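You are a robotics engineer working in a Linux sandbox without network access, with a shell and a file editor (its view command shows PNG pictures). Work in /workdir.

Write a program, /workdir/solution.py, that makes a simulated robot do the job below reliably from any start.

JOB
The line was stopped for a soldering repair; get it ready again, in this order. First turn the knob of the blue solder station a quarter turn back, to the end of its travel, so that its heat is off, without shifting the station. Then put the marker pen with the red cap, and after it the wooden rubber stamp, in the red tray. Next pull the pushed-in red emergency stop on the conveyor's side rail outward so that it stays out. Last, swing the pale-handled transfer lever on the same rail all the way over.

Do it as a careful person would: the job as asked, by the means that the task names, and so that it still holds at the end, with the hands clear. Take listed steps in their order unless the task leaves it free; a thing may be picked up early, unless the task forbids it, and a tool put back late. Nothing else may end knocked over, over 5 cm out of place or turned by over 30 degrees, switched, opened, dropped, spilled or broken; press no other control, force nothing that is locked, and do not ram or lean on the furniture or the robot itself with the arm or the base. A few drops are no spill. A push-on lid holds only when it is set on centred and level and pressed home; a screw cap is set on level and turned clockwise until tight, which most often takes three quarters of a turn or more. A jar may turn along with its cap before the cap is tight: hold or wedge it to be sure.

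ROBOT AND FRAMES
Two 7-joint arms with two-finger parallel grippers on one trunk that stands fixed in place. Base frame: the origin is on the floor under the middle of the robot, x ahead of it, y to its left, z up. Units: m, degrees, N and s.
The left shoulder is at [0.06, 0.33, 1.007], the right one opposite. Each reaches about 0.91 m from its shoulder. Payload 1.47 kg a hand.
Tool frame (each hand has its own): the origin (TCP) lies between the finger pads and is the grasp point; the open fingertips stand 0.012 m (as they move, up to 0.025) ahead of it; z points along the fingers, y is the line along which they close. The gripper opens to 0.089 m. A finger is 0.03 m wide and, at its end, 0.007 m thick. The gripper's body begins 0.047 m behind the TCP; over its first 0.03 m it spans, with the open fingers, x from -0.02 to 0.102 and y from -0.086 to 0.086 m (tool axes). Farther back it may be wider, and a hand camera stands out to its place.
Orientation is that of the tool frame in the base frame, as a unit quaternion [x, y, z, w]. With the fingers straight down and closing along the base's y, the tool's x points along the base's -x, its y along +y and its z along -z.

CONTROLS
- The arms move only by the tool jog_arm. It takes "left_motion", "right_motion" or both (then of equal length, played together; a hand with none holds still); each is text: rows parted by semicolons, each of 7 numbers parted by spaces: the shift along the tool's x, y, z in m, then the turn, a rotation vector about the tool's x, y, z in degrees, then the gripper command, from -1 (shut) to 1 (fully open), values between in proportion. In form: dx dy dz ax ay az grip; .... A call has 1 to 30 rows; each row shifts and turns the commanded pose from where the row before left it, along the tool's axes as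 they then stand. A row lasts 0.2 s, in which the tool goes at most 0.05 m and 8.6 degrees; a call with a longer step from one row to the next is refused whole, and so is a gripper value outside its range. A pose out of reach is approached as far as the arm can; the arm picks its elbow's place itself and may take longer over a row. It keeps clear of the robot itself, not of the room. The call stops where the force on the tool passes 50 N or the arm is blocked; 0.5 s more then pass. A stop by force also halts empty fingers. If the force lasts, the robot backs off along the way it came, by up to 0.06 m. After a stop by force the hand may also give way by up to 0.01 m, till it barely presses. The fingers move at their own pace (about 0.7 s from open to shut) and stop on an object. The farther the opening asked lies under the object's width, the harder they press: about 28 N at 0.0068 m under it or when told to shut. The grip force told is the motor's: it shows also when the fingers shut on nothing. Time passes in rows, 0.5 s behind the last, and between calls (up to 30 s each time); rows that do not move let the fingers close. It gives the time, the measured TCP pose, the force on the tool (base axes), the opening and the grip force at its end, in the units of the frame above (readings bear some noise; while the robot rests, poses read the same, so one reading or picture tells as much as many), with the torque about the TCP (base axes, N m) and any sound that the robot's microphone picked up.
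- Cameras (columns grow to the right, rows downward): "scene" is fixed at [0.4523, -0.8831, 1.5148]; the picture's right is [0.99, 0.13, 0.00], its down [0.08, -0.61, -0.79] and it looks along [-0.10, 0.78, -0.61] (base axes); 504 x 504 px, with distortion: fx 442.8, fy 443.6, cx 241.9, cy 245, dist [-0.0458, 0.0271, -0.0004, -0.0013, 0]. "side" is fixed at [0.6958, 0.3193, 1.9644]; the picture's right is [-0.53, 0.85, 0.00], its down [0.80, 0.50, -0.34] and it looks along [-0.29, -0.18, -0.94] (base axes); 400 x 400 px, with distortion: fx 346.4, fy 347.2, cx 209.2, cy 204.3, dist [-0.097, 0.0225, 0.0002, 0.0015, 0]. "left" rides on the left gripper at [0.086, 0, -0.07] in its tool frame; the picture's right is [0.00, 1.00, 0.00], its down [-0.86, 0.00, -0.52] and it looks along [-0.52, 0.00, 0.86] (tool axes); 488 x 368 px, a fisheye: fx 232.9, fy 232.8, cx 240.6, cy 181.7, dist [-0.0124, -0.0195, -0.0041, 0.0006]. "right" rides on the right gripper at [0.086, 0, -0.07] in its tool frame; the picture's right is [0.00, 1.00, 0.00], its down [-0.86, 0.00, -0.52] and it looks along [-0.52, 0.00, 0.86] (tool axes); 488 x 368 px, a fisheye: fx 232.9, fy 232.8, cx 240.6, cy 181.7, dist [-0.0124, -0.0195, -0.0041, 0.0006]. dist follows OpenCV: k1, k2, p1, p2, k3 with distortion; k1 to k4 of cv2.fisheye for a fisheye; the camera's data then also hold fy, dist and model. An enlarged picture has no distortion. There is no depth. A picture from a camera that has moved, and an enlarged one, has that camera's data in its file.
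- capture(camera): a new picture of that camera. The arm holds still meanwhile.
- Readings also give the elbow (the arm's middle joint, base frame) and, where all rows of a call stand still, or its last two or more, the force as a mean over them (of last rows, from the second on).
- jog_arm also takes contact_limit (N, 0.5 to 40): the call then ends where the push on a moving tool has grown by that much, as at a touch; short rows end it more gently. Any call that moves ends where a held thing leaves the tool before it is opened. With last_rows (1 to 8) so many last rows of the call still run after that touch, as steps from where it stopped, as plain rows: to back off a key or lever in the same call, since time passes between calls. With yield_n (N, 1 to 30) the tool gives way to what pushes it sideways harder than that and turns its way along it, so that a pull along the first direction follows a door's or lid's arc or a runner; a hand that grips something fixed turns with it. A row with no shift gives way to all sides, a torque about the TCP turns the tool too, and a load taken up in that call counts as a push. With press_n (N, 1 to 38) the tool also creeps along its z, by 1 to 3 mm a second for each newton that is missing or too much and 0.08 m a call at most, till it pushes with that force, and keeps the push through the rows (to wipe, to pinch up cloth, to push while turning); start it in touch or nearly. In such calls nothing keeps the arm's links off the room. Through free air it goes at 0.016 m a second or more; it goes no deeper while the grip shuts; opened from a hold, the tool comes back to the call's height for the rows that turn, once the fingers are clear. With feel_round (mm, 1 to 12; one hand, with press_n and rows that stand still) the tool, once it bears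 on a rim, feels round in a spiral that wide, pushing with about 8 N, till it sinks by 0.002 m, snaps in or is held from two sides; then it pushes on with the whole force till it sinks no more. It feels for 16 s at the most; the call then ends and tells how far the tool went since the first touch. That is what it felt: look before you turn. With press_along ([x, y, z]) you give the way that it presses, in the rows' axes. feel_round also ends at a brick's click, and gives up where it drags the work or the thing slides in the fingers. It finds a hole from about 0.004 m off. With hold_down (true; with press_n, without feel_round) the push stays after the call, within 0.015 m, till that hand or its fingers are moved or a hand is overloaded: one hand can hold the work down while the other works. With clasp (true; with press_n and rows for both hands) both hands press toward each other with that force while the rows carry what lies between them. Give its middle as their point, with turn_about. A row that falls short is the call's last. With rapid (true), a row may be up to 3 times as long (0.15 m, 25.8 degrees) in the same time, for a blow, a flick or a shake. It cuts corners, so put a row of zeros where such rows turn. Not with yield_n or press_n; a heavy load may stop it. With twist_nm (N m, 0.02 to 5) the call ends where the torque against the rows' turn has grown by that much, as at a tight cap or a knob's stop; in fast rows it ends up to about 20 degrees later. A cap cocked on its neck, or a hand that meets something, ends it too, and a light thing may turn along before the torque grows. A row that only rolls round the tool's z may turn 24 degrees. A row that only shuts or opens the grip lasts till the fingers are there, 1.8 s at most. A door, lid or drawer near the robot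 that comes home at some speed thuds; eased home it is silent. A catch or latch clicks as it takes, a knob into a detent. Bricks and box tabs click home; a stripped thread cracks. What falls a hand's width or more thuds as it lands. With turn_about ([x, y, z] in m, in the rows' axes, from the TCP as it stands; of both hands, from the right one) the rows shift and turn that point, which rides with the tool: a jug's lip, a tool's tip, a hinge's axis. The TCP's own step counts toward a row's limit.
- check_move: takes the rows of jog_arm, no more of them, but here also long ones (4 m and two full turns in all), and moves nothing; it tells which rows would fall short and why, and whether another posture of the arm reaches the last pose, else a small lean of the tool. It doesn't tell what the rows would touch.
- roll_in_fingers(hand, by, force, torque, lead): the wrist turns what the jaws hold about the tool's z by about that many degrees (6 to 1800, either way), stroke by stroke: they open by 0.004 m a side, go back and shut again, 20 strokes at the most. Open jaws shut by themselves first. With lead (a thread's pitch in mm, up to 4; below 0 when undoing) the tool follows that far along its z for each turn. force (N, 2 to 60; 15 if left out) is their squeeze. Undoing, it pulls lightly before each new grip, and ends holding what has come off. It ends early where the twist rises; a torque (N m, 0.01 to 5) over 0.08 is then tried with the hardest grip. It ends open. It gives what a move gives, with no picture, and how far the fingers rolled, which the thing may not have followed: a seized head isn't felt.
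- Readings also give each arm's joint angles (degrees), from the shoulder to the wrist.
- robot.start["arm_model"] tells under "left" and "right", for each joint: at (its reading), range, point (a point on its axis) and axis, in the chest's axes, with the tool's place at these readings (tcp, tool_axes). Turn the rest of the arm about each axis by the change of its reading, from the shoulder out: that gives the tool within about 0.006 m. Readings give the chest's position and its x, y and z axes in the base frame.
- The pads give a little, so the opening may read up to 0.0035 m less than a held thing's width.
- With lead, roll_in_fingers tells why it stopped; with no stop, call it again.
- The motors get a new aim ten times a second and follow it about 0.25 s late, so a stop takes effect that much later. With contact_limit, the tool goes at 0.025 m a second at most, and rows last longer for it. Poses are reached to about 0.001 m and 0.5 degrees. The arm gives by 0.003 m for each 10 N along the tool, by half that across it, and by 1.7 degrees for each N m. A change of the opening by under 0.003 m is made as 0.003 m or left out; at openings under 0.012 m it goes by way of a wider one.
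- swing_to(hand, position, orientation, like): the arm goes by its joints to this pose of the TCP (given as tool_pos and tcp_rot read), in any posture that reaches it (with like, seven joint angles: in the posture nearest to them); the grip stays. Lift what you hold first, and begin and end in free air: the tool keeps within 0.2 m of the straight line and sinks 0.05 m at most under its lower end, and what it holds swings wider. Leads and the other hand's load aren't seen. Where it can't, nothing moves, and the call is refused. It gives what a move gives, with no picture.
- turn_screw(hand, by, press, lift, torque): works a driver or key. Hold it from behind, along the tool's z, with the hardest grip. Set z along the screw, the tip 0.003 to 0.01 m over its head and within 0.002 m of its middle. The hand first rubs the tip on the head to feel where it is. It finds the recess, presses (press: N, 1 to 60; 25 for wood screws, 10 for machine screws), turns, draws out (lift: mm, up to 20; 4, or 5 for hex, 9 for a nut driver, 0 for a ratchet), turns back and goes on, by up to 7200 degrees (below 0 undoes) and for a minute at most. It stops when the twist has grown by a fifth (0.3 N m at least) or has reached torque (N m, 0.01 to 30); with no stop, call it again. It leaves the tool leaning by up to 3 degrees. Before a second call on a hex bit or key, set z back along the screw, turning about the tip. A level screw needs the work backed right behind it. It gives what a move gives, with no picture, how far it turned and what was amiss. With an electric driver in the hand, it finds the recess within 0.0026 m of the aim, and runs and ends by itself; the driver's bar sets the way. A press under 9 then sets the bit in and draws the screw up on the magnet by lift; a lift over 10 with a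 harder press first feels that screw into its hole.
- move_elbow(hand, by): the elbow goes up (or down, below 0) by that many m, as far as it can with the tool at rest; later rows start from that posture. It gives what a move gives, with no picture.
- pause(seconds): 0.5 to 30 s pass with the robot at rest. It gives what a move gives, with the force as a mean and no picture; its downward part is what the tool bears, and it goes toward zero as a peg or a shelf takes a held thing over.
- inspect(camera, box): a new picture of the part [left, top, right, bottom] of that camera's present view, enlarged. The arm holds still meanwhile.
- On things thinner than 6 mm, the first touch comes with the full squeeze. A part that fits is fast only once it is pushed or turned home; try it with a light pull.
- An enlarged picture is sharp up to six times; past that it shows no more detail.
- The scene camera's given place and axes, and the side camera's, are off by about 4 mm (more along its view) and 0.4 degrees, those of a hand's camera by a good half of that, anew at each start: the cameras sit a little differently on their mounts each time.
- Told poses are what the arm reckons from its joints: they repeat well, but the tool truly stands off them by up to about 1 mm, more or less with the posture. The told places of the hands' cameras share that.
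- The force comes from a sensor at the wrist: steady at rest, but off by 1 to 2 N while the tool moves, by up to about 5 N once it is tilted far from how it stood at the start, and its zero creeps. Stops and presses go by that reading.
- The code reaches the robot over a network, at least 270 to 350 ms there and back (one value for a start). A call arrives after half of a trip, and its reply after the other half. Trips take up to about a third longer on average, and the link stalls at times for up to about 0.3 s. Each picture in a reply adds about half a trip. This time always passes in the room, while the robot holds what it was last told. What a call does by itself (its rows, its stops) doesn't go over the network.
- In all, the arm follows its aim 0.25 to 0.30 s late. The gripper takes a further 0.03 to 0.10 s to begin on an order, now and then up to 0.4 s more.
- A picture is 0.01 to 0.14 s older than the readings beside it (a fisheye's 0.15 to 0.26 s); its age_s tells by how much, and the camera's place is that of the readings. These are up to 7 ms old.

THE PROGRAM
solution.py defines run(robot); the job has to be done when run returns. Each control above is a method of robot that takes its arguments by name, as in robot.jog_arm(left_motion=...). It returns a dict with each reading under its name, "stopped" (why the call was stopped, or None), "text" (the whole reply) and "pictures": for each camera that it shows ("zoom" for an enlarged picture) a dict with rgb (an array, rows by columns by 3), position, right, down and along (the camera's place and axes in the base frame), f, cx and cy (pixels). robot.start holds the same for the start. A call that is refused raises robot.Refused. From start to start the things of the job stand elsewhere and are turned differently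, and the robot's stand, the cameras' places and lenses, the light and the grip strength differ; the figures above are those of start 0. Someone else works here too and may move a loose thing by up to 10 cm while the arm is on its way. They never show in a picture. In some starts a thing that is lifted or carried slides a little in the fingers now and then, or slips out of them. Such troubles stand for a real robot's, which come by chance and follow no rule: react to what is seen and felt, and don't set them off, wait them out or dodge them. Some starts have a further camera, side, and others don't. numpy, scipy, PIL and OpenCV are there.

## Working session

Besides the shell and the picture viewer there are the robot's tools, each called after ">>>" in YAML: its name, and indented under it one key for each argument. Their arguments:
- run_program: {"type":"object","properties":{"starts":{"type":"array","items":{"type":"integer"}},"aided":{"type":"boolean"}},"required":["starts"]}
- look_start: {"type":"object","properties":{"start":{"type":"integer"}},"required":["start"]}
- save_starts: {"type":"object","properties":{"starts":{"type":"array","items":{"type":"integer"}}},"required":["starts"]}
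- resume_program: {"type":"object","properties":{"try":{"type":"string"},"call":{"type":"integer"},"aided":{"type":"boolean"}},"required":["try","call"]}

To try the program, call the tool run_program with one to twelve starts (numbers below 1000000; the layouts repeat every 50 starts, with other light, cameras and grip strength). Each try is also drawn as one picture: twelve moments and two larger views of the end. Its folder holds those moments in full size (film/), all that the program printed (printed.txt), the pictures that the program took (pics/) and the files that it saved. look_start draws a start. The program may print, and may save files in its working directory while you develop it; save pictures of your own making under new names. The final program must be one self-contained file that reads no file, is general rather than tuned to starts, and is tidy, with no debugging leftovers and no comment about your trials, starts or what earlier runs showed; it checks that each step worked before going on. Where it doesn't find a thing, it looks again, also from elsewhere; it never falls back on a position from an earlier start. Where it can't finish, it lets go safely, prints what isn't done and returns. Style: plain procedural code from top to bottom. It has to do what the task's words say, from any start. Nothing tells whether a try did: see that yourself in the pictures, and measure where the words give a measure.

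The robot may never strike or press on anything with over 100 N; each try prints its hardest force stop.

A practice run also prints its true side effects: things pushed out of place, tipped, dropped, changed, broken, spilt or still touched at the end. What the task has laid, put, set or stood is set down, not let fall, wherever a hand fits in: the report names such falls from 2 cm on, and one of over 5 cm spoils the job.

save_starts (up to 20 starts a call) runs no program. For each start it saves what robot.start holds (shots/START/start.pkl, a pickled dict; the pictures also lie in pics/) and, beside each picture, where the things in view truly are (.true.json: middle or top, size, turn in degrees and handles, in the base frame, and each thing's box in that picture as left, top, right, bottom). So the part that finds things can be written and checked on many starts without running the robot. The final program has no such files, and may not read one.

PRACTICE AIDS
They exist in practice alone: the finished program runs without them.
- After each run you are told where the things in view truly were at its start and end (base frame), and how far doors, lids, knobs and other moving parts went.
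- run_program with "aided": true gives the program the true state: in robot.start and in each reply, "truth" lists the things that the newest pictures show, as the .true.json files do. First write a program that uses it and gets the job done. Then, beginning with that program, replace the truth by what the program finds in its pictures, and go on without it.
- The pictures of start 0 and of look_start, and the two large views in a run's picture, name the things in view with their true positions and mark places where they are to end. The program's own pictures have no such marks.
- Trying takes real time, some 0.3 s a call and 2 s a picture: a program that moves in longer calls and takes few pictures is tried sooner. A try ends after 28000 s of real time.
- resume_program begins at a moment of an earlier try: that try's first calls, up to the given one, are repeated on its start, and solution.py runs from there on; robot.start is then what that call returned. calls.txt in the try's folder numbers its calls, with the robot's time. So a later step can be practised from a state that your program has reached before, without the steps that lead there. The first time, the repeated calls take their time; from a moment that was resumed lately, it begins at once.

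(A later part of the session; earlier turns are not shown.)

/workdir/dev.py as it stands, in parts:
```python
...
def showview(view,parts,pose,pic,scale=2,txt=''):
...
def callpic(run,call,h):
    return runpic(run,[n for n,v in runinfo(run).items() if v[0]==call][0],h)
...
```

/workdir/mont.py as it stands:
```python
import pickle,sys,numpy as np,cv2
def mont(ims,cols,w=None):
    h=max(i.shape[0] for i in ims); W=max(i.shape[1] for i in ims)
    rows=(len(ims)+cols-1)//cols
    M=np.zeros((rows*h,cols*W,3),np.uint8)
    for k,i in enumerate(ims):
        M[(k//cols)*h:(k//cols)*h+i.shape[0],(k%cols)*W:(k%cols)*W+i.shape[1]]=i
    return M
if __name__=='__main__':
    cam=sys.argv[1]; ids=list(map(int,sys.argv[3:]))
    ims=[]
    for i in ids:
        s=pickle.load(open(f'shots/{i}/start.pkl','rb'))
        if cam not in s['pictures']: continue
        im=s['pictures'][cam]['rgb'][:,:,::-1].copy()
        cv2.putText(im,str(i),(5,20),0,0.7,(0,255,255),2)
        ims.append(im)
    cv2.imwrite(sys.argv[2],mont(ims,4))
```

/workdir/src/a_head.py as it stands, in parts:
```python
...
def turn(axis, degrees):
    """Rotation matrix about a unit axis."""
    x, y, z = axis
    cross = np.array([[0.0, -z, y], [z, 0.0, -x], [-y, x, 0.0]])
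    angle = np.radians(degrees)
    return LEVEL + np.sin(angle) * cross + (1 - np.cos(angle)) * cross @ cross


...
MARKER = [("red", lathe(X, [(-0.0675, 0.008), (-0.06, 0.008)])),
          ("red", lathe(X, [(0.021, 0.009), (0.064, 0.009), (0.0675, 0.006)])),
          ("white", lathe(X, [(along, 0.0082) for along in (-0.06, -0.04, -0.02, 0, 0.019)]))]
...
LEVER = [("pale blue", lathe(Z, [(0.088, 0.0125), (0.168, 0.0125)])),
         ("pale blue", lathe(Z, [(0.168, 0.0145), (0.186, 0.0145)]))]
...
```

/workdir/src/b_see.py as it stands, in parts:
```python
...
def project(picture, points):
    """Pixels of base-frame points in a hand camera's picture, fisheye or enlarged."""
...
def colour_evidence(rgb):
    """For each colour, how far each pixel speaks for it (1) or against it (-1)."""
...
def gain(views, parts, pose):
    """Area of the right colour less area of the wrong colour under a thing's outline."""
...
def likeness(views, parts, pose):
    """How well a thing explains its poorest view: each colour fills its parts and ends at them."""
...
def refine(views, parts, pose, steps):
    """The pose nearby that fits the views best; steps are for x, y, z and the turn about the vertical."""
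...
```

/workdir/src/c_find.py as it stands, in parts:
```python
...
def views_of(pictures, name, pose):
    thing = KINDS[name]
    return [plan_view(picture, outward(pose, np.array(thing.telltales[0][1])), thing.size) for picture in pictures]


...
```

```bash
cd /workdir && for s in 1 2 3 7 8; do echo == $s; grep -E "IN HAND|STOPPED|NOT ARR|None|Done|Stopped|heard" runs/008_start$s/printed.txt | cut -c1-200; done
```

```text
== 1
Done: turn the heat off
       spot tray None
       look IN HAND off by (tool axes) [-1.   1.  -1.3] yaw -27 vs -27.0 tilt 0
       spot solder station None
Done: put the marker in the tray
       spot tray None
       look IN HAND off by (tool axes) [-1.2 -0.3 -1.4] yaw 163 vs 165.0 tilt 2
 44 t107.1 l jog_a r11 lower<deliver<put_in_tray p[0.7171, 0.0835, 0.833] F[0.0, -0.4, 0.5] w0.0316 J[-10, 60, 50, 69, -43, 60, -9] STOPPED stopped in row 8 (left hand): the force on the tool changed 
       settle NOT ARRIVED by [0.2995 0.3637 7.1135] [ 0.  -0.  -0.1]
       spot solder station None
Done: put the stamp in the tray
 57 t131.4 r jog_a r8 pull_stop p[0.3505, -0.4319, 0.8092] F[-0.1, -2.5, -6.5] w0.0540 J[0, -4, -32, 150, 25, 50, 39] heard: click TRUTH stop=[[0.35, -0.43, 0.786], -0.0]
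Done: pull the emergency stop out
 69 t154.7 r jog_a r19 swing_lever p[0.3381, -0.0816, 0.8071] F[1.8, -2.4, 0.8] w0.0292 J[14, 24, 41, 122, -35, 76, 167] heard: click TRUTH lever=[[0.338, -0.117, 0.779], 49.6]
Done: swing the lever over
== 2
       spot tray None
Done: turn the heat off
       spot solder station None
       spot solder station None
       spot tray None
       look IN HAND off by (tool axes) [-0.5 -1.3  1.2] yaw 178 vs 179.0 tilt 1
 31 t 77.2 l jog_a r8 lower<deliver<put_in_tray p[0.8336, 0.1857, 0.8008] F[0.1, -0.1, 0.5] w0.0168 J[13, 59, -3, 65, -5, 28, 15] STOPPED stopped in row 8 (left hand): the force on the tool changed by
       settle NOT ARRIVED by [1.082  0.2202 2.3866] [-0.1 -0.  -0.2]
       spot solder station None
       spot stamp None
Done: put the marker in the tray
       spot tray None
       spot marker None
       look IN HAND off by (tool axes) [-0.9 -1.2  1.1] yaw 9 vs 8.0 tilt 0
 44 t107.0 l jog_a r11 lower<deliver<put_in_tray p[0.8592, 0.2318, 0.8334] F[0.6, -0.3, 0.3] w0.0315 J[28, 66, -42, 61, 71, 38, -51] STOPPED stopped in row 9 (left hand): the force on the tool changed
       settle NOT ARRIVED by [-1.3143 -0.1052  6.7674] [0.1 0.1 0.3]
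       spot solder station None
Done: put the stamp in the tray
 57 t129.4 r jog_a r8 pull_stop p[0.3006, -0.4301, 0.8083] F[-2.4, -4.5, -9.1] w0.0540 J[-1, -14, -36, 159, 16, 49, 42] heard: click TRUTH stop=[[0.3, -0.43, 0.786], -0.0]
       settle NOT ARRIVED by [-2.3138  0.2939 -3.1894] [-0.   0.1  0.1]
       settle NOT ARRIVED by [1.5862 0.0885 3.3821] [-0.2 -0.1 -0.1]
Done: pull the emergency stop out
 70 t152.5 r jog_a r19 swing_lever p[0.2884, -0.0808, 0.8046] F[-5.2, -1.6, 0.3] w0.0292 J[9, 23, 51, 128, -34, 76, 174] heard: click TRUTH lever=[[0.288, -0.117, 0.779], 49.9]
       settle NOT ARRIVED by [-2.707  -0.8352 -1.0758] [-0.3 -0.1 -0.1]
       settle NOT ARRIVED by [ 2.3476 -0.0247  1.6125] [ 0.5  0.2 -0. ]
Done: swing the lever over
== 3
Done: turn the heat off
       spot solder station None
       spot tray None
       look IN HAND off by (tool axes) [ 1.  -1.   1.2] yaw -178 vs -178.0 tilt 1
 31 t 79.7 l jog_a r8 lower<deliver<put_in_tray p[0.7119, 0.4816, 0.797] F[-0.3, -0.1, 0.9] w0.0163 J[-36, 58, 39, 69, -36, 65, 4] STOPPED stopped in row 8 (left hand): the force on the tool changed b
       settle NOT ARRIVED by [0.4613 0.2102 2.8033] [-0.1 -0.  -0.1]
       spot solder station None
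Done: put the marker in the tray
       spot marker None
       look IN HAND off by (tool axes) [ 0.6  0.2 -1. ] yaw 162 vs 162.0 tilt 0
 44 t112.6 l jog_a r11 lower<deliver<put_in_tray p[0.6742, 0.5305, 0.8321] F[0.2, 0.0, 0.7] w0.0317 J[-46, 51, 43, 77, -35, 65, -18] STOPPED stopped in row 10 (left hand): the force on the tool change
       settle NOT ARRIVED by [-0.0308 -0.4619  4.575 ] [-0.  -0.2  0.3]
       spot solder station None
Done: put the stamp in the tray
 57 t134.8 r jog_a r8 pull_stop p[0.3, -0.3783, 0.8082] F[0.4, 0.2, -2.2] w0.0540 J[3, -20, -33, 165, 16, 45, 50] STOPPED stopped in row 8 (right hand): the force on the tool changed by as much as was
       settle NOT ARRIVED by [-0.6889  0.0585 -3.0769] [-0.2 -0.  -0. ]
Done: pull the emergency stop out
 69 t156.9 r jog_a r19 swing_lever p[0.2879, -0.0304, 0.8066] F[-3.6, -1.8, 0.4] w0.0293 J[20, 30, 46, 117, -33, 81, 176] heard: click TRUTH lever=[[0.288, -0.067, 0.779], 49.5]
Done: swing the lever over
== 7
Done: turn the heat off
       spot solder station None
       spot tray None
       look IN HAND off by (tool axes) [ 0.6  0.6 -1.2] yaw -42 vs -42.0 tilt 3
 31 t 73.8 l jog_a r8 lower<deliver<put_in_tray p[0.609, 0.1067, 0.7943] F[0.4, 0.0, 0.3] w0.0168 J[-17, 48, 50, 95, -43, 57, 5] STOPPED stopped in row 7 (left hand): the force on the tool changed by 
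       settle NOT ARRIVED by [-0.1028 -0.5705  3.4533] [-0.2 -0.2 -0.1]
       spot solder station None
Done: put the marker in the tray
       spot solder station None
       look IN HAND off by (tool axes) [ 4.3 -0.7 -3.1] yaw 118 vs 122.0 tilt 1
 44 t105.1 l jog_a r11 lower<deliver<put_in_tray p[0.6147, 0.1701, 0.8311] F[0.3, -0.3, 0.1] w0.0316 J[-14, 35, 35, 99, -24, 54, 89] STOPPED stopped in row 8 (left hand): the force on the tool changed
       settle NOT ARRIVED by [0.548  0.2246 6.925 ] [ 0.2  0.4 -0.1]
       spot solder station None
Done: put the stamp in the tray
 57 t127.6 r jog_a r8 pull_stop p[0.25, -0.4801, 0.8086] F[2.4, -2.1, -12.1] w0.0539 J[-4, -17, -49, 158, 4, 52, 38] heard: click TRUTH stop=[[0.25, -0.48, 0.786], -0.0]
       settle NOT ARRIVED by [-0.3471 -0.2461 -2.8269] [ 0. -0. -0.]
       settle NOT ARRIVED by [0.0991 0.56   3.4946] [-0.3 -0.1 -0.1]
Done: pull the emergency stop out
 70 t151.1 r jog_a r19 swing_lever p[0.2378, -0.1308, 0.806] F[-4.2, -0.9, -0.2] w0.0293 J[-10, 12, 71, 143, -28, 70, 173] heard: click TRUTH lever=[[0.238, -0.167, 0.779], 49.7]
Done: swing the lever over
== 8
       spot tray None
       spot lever None
Done: turn the heat off
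       spot solder station None
       spot marker None
       spot solder station None
       look IN HAND off by (tool axes) [ 1.1 -0.8 -1.5] yaw -164 vs -164.0 tilt 0
 31 t 75.5 l jog_a r8 lower<deliver<put_in_tray p[0.6907, 0.381, 0.7939] F[0.1, -0.3, 0.2] w0.0163 J[-27, 47, 31, 84, -27, 56, 26] STOPPED stopped in row 8 (left hand): the force on the tool changed b
       settle NOT ARRIVED by [0.2182 0.3081 1.8658] [-0.1 -0.1  0.2]
       spot solder station None
Done: put the marker in the tray
       look IN HAND off by (tool axes) [0.7 0.6 2.1] yaw 174 vs 176.0 tilt 1
 44 t104.2 l jog_a r11 lower<deliver<put_in_tray p[0.666, 0.3197, 0.8362] F[-0.3, 0.2, 0.6] w0.0315 J[-32, 42, 43, 90, -32, 60, -14] STOPPED stopped in row 7 (left hand): the force on the tool changed
       settle NOT ARRIVED by [-0.2152 -0.2092 10.8375] [-0.   0.3  0. ]
       spot solder station None
Done: put the stamp in the tray
 57 t126.4 r jog_a r8 pull_stop p[0.2499, -0.4796, 0.809] F[4.9, -0.9, -6.7] w0.0540 J[-4, -17, -48, 158, 4, 52, 37] heard: click TRUTH stop=[[0.25, -0.48, 0.786], -0.0]
Done: pull the emergency stop out
 69 t148.2 r jog_a r19 swing_lever p[0.2378, -0.132, 0.8073] F[5.1, 2.0, 1.7] w0.0293 J[-10, 11, 71, 143, -28, 70, 172] heard: click TRUTH lever=[[0.238, -0.167, 0.779], 49.9]
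       settle NOT ARRIVED by [2.4769 1.2329 0.9492] [-0.3 -0.4 -0.3]
       settle NOT ARRIVED by [-1.8527 -2.5069 -0.1625] [0.4 0.2 0.3]
Done: swing the lever over
```

```bash
cd /workdir && cat > t1.py <<'E'
from dev import *
run='008_start5'
ims=[]
for call in (51,64):
    p=callpic(run,call,'right')
    ims.append(cv2.resize(p['rgb'][:,:,::-1],None,fx=1.6,fy=1.6))
    ev=colour_evidence(p['balanced'])['pale blue']*p['free']
    ims.append(cv2.resize(cv2.cvtColor(((ev+1)*127).astype(np.uint8),cv2.COLOR_GRAY2BGR),None,fx=1.6,fy=1.6))
    pose=(np.array([0.238,-0.21,0.70]),LEVEL)
    v=views_of([p],'lever',pose); f=refine(v,LEVER,pose,(0.003,0.003,0,0))
    print(call,f[0],likeness(v,LEVER,f),gain(v,LEVER,f))
    pose=(np.array([0.0219,-0.3597,0.7005]),LEVEL)
    v=views_of([p],'lever',pose); print(likeness(v,LEVER,pose),gain(v,LEVER,pose))
    print([a.round(0) for a in project(p,pose[0]+0.14*Z)])
cv2.imwrite('v/a.png',mont(ims,2))
E
python t1.py
```

```text
51 [ 0.2393 -0.2109  0.7   ] 0.8395663956639566 0.0021908928634466604
0.4747393744987971 -0.00022207381513323634
[np.float64(442.0), np.float64(126.0)]
64 [ 0.2387 -0.2113  0.7   ] -1.0 0.0005985229209437221
0.5465116279069767 0.0004629594499839097
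[np.float64(442.0), np.float64(126.0)]
```

View /workdir/v/a.png

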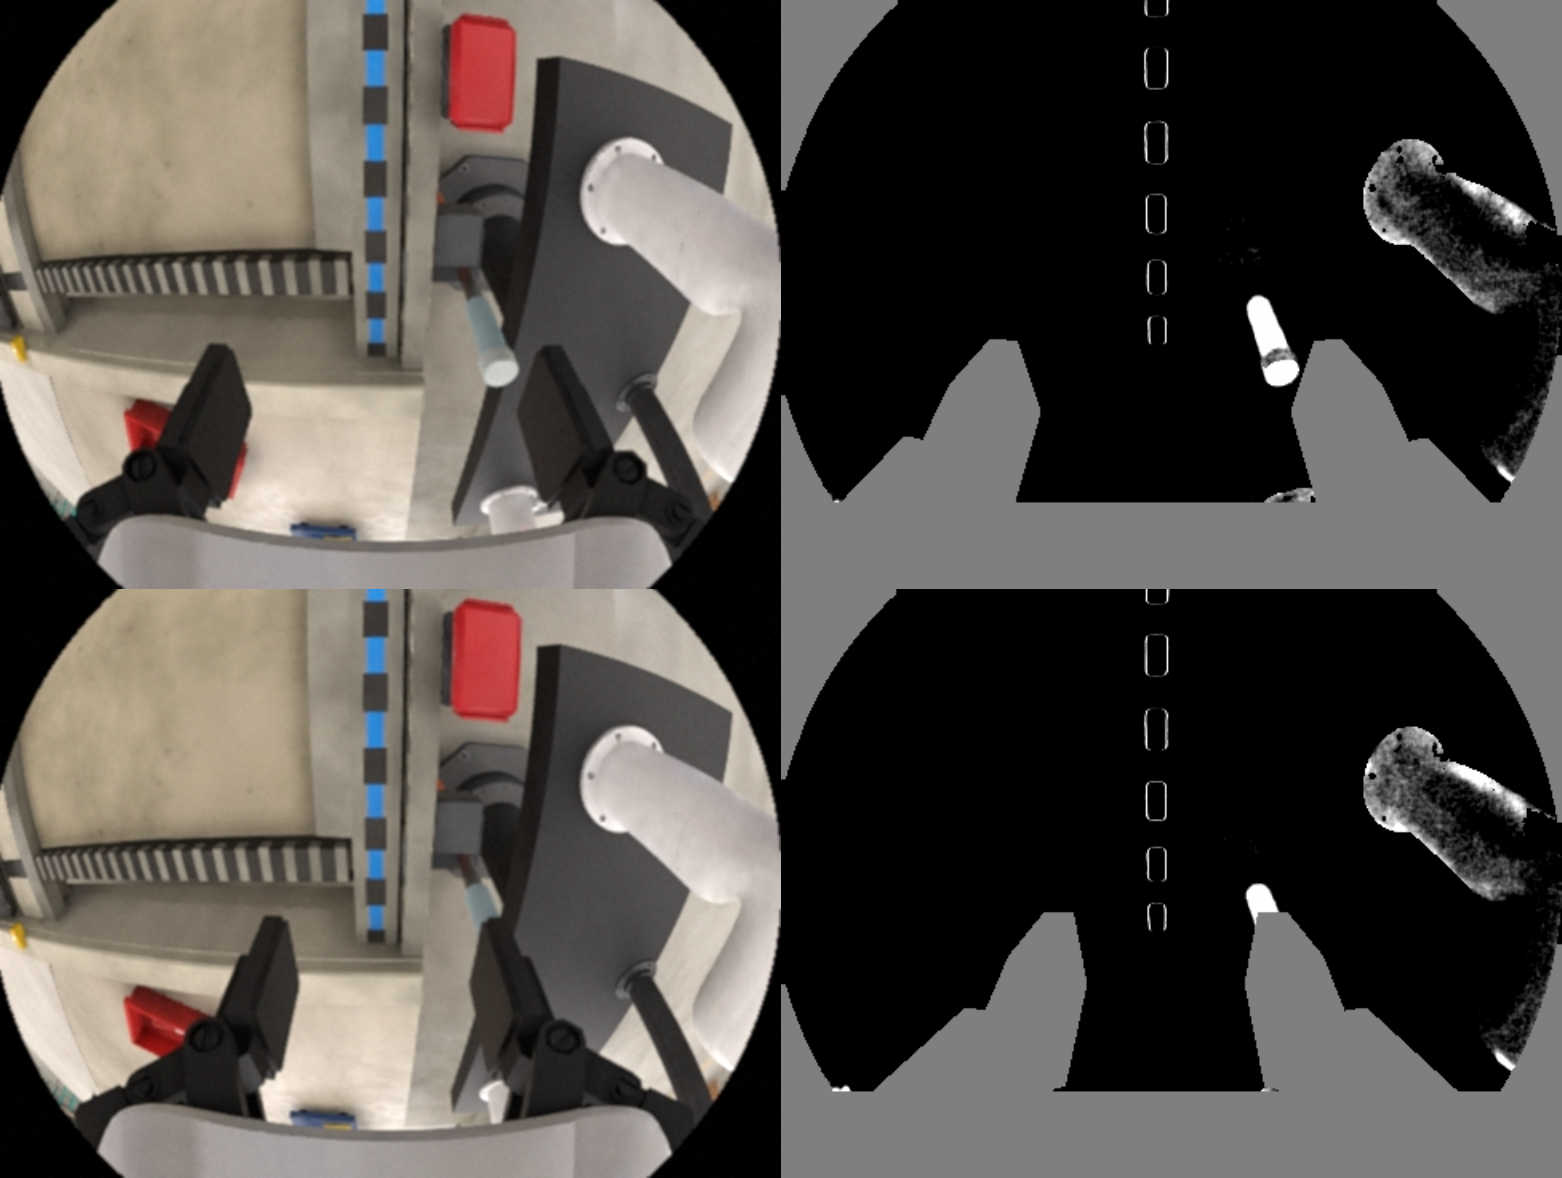

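```bash
cd /workdir && for r in 007_start0 007_start4 007_start6 008_start3 008_start7; do echo == $r; sed -n '/Done: pull/,$p' runs/$r/printed.txt | cut -c1-200; done
```

```text
== 007_start0
Done: pull the emergency stop out
 92 t192.4 r jog_a r5 reach<withdraw<swing p[0.3548, -0.5087, 0.964] F[-0.4, 0.0, 0.8] w0.0585 J[-32, -11, -11, 128, 16, 80, 42]
 93 t193.9 r swing r1 swing<measure<swing_lever p[0.33, -0.5195, 1.0233] F[0.4, -0.1, 0.4] w0.0585 J[-36, -29, 1, 135, 0, 74, 54]
 94 capture look<find<measure
       spot emergency stop [ 0.353  -0.4227  0.7833] yaw 90.0 err [3.  7.3] like 1.00
       spot lever [ 0.3411 -0.2094  0.6983] yaw 9.0 err [3.1 0.6] like 0.79
 95 t197.7 r jog_a r12 reach<measure<swing_lever p[0.341, -0.2094, 0.9563] F[0.3, -0.4, 0.2] w0.0585 J[-17, -40, 35, 147, 23, 69, 92]
 96 capture look<measure<swing_lever
       confirm lever [ 0.3407 -0.2098  0.6983] yaw 8.0 err [2.7 0.2] like 0.79
 97 t199.6 r jog_a r2 reach<swing_lever p[0.3408, -0.2094, 0.9107] F[0.2, -0.1, 0.2] w0.0585 J[-17, -36, 38, 152, 25, 60, 92]
 98 t202.9 r jog_a r12 swing_lever p[0.3409, -0.2096, 0.8663] F[0.1, -0.2, 0.1] w0.0585 J[-19, -31, 43, 157, 27, 51, 92]
 99 t204.6 r jog_a r2 set_fingers<swing_lever p[0.3384, -0.2095, 0.8663] F[-6.0, -0.7, 2.9] w0.0292 J[-18, -32, 43, 157, 28, 51, 92]
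100 t209.2 r jog_a r19 swing_lever p[0.3385, -0.0816, 0.8059] F[-2.5, -1.4, -0.5] w0.0292 J[-68, -37, 118, 124, 10, 66, 131] heard: click TRUTH lever=[[0.338, -0.117, 0.779], 49.6]
101 t211.0 r jog_a r2 set_fingers<swing_lever p[0.3405, -0.0814, 0.8068] F[0.3, -0.6, -0.6] w0.0585 J[-68, -36, 117, 124, 10, 66, 131] TRUTH lever=[[0.338, -0.117, 0.779], 49.7]
102 t213.1 r jog_a r6 reach<withdraw<swing_lever p[0.3405, 0.0085, 0.9334] F[0.0, -0.9, -1.0] w0.0585 J[-70, -36, 116, 98, 7, 91, 132]
103 capture look<swing_lever
       lever_angle 49
104 t215.1 r jog_a r3 reach<withdraw<swing_lever p[0.3406, 0.0432, 0.9829] F[0.6, -0.8, -0.9] w0.0585 J[-74, -40, 117, 83, 9, 102, 131]
Done: swing the lever over
== 007_start4
Done: pull the emergency stop out
 61 t129.7 r jog_a r5 reach<withdraw<swing p[0.2502, -0.4606, 0.9658] F[-0.2, 0.5, -0.6] w0.0584 J[-36, -34, -13, 147, 10, 85, 42]
 62 t131.1 r swing r1 swing<measure<swing_lever p[0.3305, -0.5194, 1.0259] F[0.0, 0.1, -0.1] w0.0584 J[-35, -29, 0, 134, 0, 75, 55]
 63 capture look<find<measure
       spot emergency stop [ 0.2474 -0.3736  0.7858] yaw 88.0 err [-2.6  6.4] like 0.99
       spot lever [ 0.2309 -0.1244  0.7008] yaw 4.5 err [-7.1 35.6] like 0.87
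 64 t135.8 r jog_a r16 reach<measure<swing_lever p[0.231, -0.1242, 0.9581] F[0.1, 0.0, -0.2] w0.0584 J[-11, -64, 45, 150, 40, 86, 102]
 65 capture look<measure<swing_lever
       confirm lever None like 0.20
 66 t137.6 r jog_a r1 reach<withdraw<swing p[0.2309, -0.1247, 0.9658] F[0.0, 0.1, -0.2] w0.0584 J[-11, -64, 44, 149, 39, 87, 102]
 67 t140.7 r swing r1 swing<measure<swing_lever p[0.4202, -0.3304, 1.0258] F[-0.2, 0.3, 0.0] w0.0584 J[-1, -23, 1, 130, 0, 73, 0]
 68 capture look<find<measure
       spot emergency stop [ 0.2404 -0.3832  0.7858] yaw 88.5 err [-9.6 -3.2] like 1.00
       spot lever None
 69 t143.4 r swing r1 swing<find<measure p[0.3301, -0.5191, 1.0257] F[0.0, 0.1, 0.0] w0.0584 J[-36, -29, 0, 134, 1, 75, 55]
 70 capture look<find<measure
       spot emergency stop [ 0.2471 -0.373   0.7858] yaw 88.5 err [-2.9  7. ] like 0.99
       spot lever [ 0.2404 -0.1741  0.7008] yaw 2.0 err [  2.4 -14.1] like 0.77
 71 t147.8 r jog_a r14 reach<measure<swing_lever p[0.2404, -0.1738, 0.9584] F[0.1, -0.1, -0.1] w0.0584 J[-11, -66, 39, 155, 35, 86, 96]
 72 capture look<measure<swing_lever
       confirm lever [ 0.2382 -0.1638  0.7023] yaw 5.8 err [ 0.2 -3.8] like 0.79
 73 t149.7 r jog_a r2 reach<swing_lever p[0.2379, -0.164, 0.9149] F[-0.2, 0.2, -0.1] w0.0584 J[-9, -64, 45, 160, 41, 79, 97]
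 74 t153.0 r jog_a r12 swing_lever p[0.2384, -0.1643, 0.8704] F[0.0, 0.3, 0.2] w0.0584 J[-8, -62, 52, 165, 47, 71, 96]
 75 t154.8 r jog_a r2 set_fingers<swing_lever p[0.2377, -0.1642, 0.8706] F[-3.9, 0.6, 0.0] w0.0292 J[-8, -61, 52, 164, 47, 72, 96]
 76 t159.7 r jog_a r19 swing_lever p[0.2376, -0.0324, 0.8117] F[-10.2, 3.4, 4.9] w0.0296 J[-44, -52, 104, 122, 30, 80, 128] heard: click TRUTH lever=[[0.238, -0.067, 0.779], 49.8]
 77 t162.0 r jog_a r2 set_fingers<swing_lever p[0.2376, -0.0324, 0.812] F[0.2, 0.2, 0.4] w0.0588 J[-44, -52, 104, 122, 30, 80, 128] TRUTH lever=[[0.238, -0.067, 0.779], 49.7]
       settle NOT ARRIVED by [-3.932   2.7015  1.6867] [ 0.  -0.1  0.3]
 78 t164.1 r jog_a r6 reach<withdraw<swing_lever p[0.2434, 0.0514, 0.9343] F[0.1, 0.3, 0.5] w0.0588 J[-53, -50, 101, 96, 24, 101, 131]
       settle NOT ARRIVED by [ 4.2256 -2.8009 -1.525 ] [0. 0. 0.]
 79 t165.3 r jog_a r1 reach<withdraw<swing_lever p[0.2389, 0.054, 0.935] F[0.4, 0.3, 0.4] w0.0588 J[-52, -50, 101, 95, 24, 102, 132]
 80 capture look<swing_lever
       lever_angle 51
 81 t167.4 r jog_a r3 reach<withdraw<swing_lever p[0.2398, 0.0892, 0.9859] F[0.1, 0.1, 0.2] w0.0588 J[-61, -50, 104, 79, 24, 112, 134]
Done: swing the lever over
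== 007_start6
Done: pull the emergency stop out
 62 t130.6 r jog_a r5 reach<withdraw<swing p[0.2524, -0.557, 0.964] F[0.1, 1.2, 0.0] w0.0583 J[-38, -16, -20, 133, 8, 84, 32]
 63 t132.1 r swing r1 swing<measure<swing_lever p[0.3301, -0.5191, 1.0252] F[-0.3, -0.1, 0.1] w0.0583 J[-36, -29, 1, 134, 0, 75, 55]
 64 capture look<find<measure
       spot emergency stop [ 0.2486 -0.4744  0.785 ] yaw 90.0 err [-1.4  5.6] like 0.96
       spot lever [ 0.2402 -0.2624  0.7   ] yaw 0.5 err [ 2.2 -2.4] like 0.76
 65 t135.8 r jog_a r11 reach<measure<swing_lever p[0.2399, -0.2626, 0.9575] F[0.0, -0.3, 0.1] w0.0583 J[-15, -70, 26, 161, 24, 87, 82]
 66 capture look<measure<swing_lever
       confirm lever [ 0.2392 -0.2612  0.7   ] yaw 7.0 err [ 1.2 -1.2] like 0.77
 67 t137.7 r jog_a r2 reach<swing_lever p[0.2388, -0.2617, 0.9128] F[0.1, -0.3, -0.3] w0.0583 J[-13, -70, 30, 168, 28, 80, 83]
 68 t141.0 r jog_a r12 swing_lever p[0.2387, -0.2613, 0.8684] F[0.3, -0.1, 0.0] w0.0583 J[-10, -68, 36, 174, 34, 72, 83]
 69 t142.7 r jog_a r2 set_fingers<swing_lever p[0.238, -0.2614, 0.8672] F[-1.6, 0.6, -0.3] w0.0293 J[-10, -68, 36, 174, 35, 72, 83]
 70 t147.4 r jog_a r19 swing_lever p[0.238, -0.1321, 0.8074] F[-4.0, -3.5, -0.6] w0.0293 J[-32, -52, 94, 142, 31, 72, 119] heard: click TRUTH lever=[[0.238, -0.167, 0.779], 49.7]
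 71 t149.5 r jog_a r2 set_fingers<swing_lever p[0.238, -0.132, 0.8073] F[-0.2, -1.8, -0.7] w0.0587 J[-32, -52, 94, 142, 32, 72, 119] TRUTH lever=[[0.238, -0.167, 0.779], 49.8]
 72 t151.6 r jog_a r6 reach<withdraw<swing_lever p[0.239, -0.0435, 0.9349] F[-0.8, -1.2, -1.1] w0.0587 J[-34, -48, 86, 118, 20, 94, 125]
 73 capture look<swing_lever
       lever_angle 50
 74 t153.6 r jog_a r3 reach<withdraw<swing_lever p[0.2394, -0.0089, 0.9849] F[-0.3, -1.7, -0.8] w0.0587 J[-40, -46, 87, 106, 19, 102, 126]
Done: swing the lever over
== 008_start3
Done: pull the emergency stop out
 61 t140.1 r jog_a r5 reach<withdraw<swing p[0.3007, -0.4577, 0.9649] F[0.6, -0.6, -0.2] w0.0583 J[-8, -31, -31, 142, 6, 79, 55]
 62 t141.9 r swing r1 swing<measure<swing_lever p[0.3296, -0.3295, 1.0256] F[0.2, -0.2, 0.3] w0.0583 J[-2, -42, 1, 143, 1, 79, 89]
 63 capture look<find<measure
       spot emergency stop [ 0.2991 -0.3774  0.7855] yaw 90.0 err [-0.9  2.6] like 0.99
       spot lever [ 0.289  -0.1595  0.7005] yaw -2.5 err [1.  0.5] like 0.81
 64 t145.1 r jog_a r8 reach<measure<swing_lever p[0.289, -0.1598, 0.9586] F[0.3, -0.2, 0.4] w0.0583 J[9, -41, 24, 150, 16, 69, 111]
 65 capture look<measure<swing_lever
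       confirm lever [ 0.2889 -0.1585  0.6993] yaw -3.1 err [0.9 1.5] like 0.81
 66 t147.0 r jog_a r2 reach<swing_lever p[0.2885, -0.1585, 0.9122] F[0.0, -0.1, 0.2] w0.0583 J[10, -38, 26, 156, 18, 60, 111]
 67 t150.4 r jog_a r12 swing_lever p[0.2888, -0.1586, 0.8673] F[0.3, 0.0, 0.2] w0.0583 J[9, -32, 29, 161, 20, 50, 111]
 68 t152.2 r jog_a r2 set_fingers<swing_lever p[0.2878, -0.1588, 0.8673] F[-3.4, -0.6, 0.9] w0.0293 J[9, -32, 29, 161, 20, 50, 111]
 69 t156.9 r jog_a r19 swing_lever p[0.2879, -0.0304, 0.8066] F[-3.6, -1.8, 0.4] w0.0293 J[20, 30, 46, 117, -33, 81, 176] heard: click TRUTH lever=[[0.288, -0.067, 0.779], 49.5]
 70 t158.5 r jog_a r2 set_fingers<swing_lever p[0.2886, -0.0298, 0.8075] F[0.1, 0.0, 0.2] w0.0583 J[20, 30, 46, 117, -33, 81, 176]
 71 t160.6 r jog_a r6 reach<withdraw<swing_lever p[0.2884, 0.0599, 0.9361] F[0.3, 0.1, 0.1] w0.0583 J[31, 33, 47, 88, -30, 105, 173]
 72 capture look<swing_lever
       lever_angle 49
 73 t162.8 r jog_a r3 reach<withdraw<swing_lever p[0.289, 0.0946, 0.9854] F[0.2, 0.0, 0.3] w0.0583 J[40, 38, 45, 71, -31, 116, 172]
Done: swing the lever over
== 008_start7
Done: pull the emergency stop out
 62 t134.8 r jog_a r5 reach<withdraw<swing p[0.2489, -0.5597, 0.9611] F[0.5, -0.2, -0.1] w0.0583 J[-10, -23, -46, 133, 0, 83, 40]
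 63 t136.8 r swing r1 swing<measure<swing_lever p[0.3296, -0.3295, 1.0215] F[0.5, -0.3, 0.1] w0.0583 J[-2, -42, 2, 143, 1, 79, 89]
 64 capture look<find<measure
       spot emergency stop [ 0.246  -0.4799  0.7822] yaw 90.0 err [-4.   0.1] like 1.00
       spot lever [ 0.2388 -0.2577  0.6972] yaw -6.0 err [0.8 2.3] like 0.89
 65 t139.6 r jog_a r6 reach<measure<swing_lever p[0.2386, -0.2577, 0.9552] F[0.4, -0.4, 0.0] w0.0583 J[6, -63, 12, 163, 11, 80, 100]
 66 capture look<measure<swing_lever
       confirm lever [ 0.2391 -0.2591  0.6982] yaw -6.9 err [1.1 0.9] like 0.87
 67 t141.4 r jog_a r2 reach<swing_lever p[0.239, -0.2593, 0.9113] F[0.3, -0.3, -0.1] w0.0583 J[7, -63, 14, 170, 13, 73, 100]
 68 t144.8 r jog_a r12 swing_lever p[0.2391, -0.259, 0.8662] F[0.4, -0.2, -0.2] w0.0583 J[8, -60, 16, 176, 15, 64, 100]
 69 t146.4 r jog_a r2 set_fingers<swing_lever p[0.2378, -0.2593, 0.8665] F[-4.5, 0.1, 1.9] w0.0293 J[8, -60, 16, 176, 15, 64, 100]
 70 t151.1 r jog_a r19 swing_lever p[0.2378, -0.1308, 0.806] F[-4.2, -0.9, -0.2] w0.0293 J[-10, 12, 71, 143, -28, 70, 173] heard: click TRUTH lever=[[0.238, -0.167, 0.779], 49.7]
 71 t153.2 r jog_a r2 set_fingers<swing_lever p[0.2377, -0.1307, 0.8058] F[0.3, -0.4, -0.2] w0.0583 J[-10, 12, 71, 143, -28, 70, 173]
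 72 t155.3 r jog_a r6 reach<withdraw<swing_lever p[0.2384, -0.0421, 0.9324] F[0.3, -0.2, -0.4] w0.0583 J[-3, 13, 74, 118, -21, 93, 170]
 73 capture look<swing_lever
       lever_angle 49
 74 t157.3 r jog_a r3 reach<withdraw<swing_lever p[0.2397, -0.0069, 0.9817] F[0.5, -0.3, -0.3] w0.0589 J[8, 17, 68, 105, -22, 104, 172]
Done: swing the lever over
```

```bash
cd /workdir && cat > t2.py <<'E'
from dev import *
run='008_start5'
ims=[]
for call in (34,36,47):
    p=callpic(run,call,'left')
    ims.append(cv2.resize(p['rgb'][:,:,::-1],None,fx=800/488,fy=400/368))
    pose=(np.array([0.6643,0.083,0.7785]),turn(Z,-5))
    v=views_of([p],'marker',pose); f=refine(v,MARKER,pose,(0.003,0.003,0,2))
    print(call,f[0],likeness(v,MARKER,f),gain(v,MARKER,f))
    ims.append(showview(v[0],MARKER,f,p))
    pose=(np.array([0.625,0.0863,0.7785]),turn(Z,175.5))
    print(likeness(v,MARKER,pose),gain(v,MARKER,pose))
cv2.imwrite('v/a.png',mont(ims,2))
E
python t2.py
```

```text
34 [0.663  0.0831 0.7785] 0.932967032967033 0.002295211239013672
0.9228224917309813 0.001809011318359375
36 [0.6664 0.0821 0.7785] 0.9647577092511013 0.0016148443054199218
0.9230769230769231 0.0018375021793365478
47 [0.6645 0.085  0.7785] 0.7766798418972332 0.0020487250897216797
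0.7286135693215339 0.0013989049783325195
```

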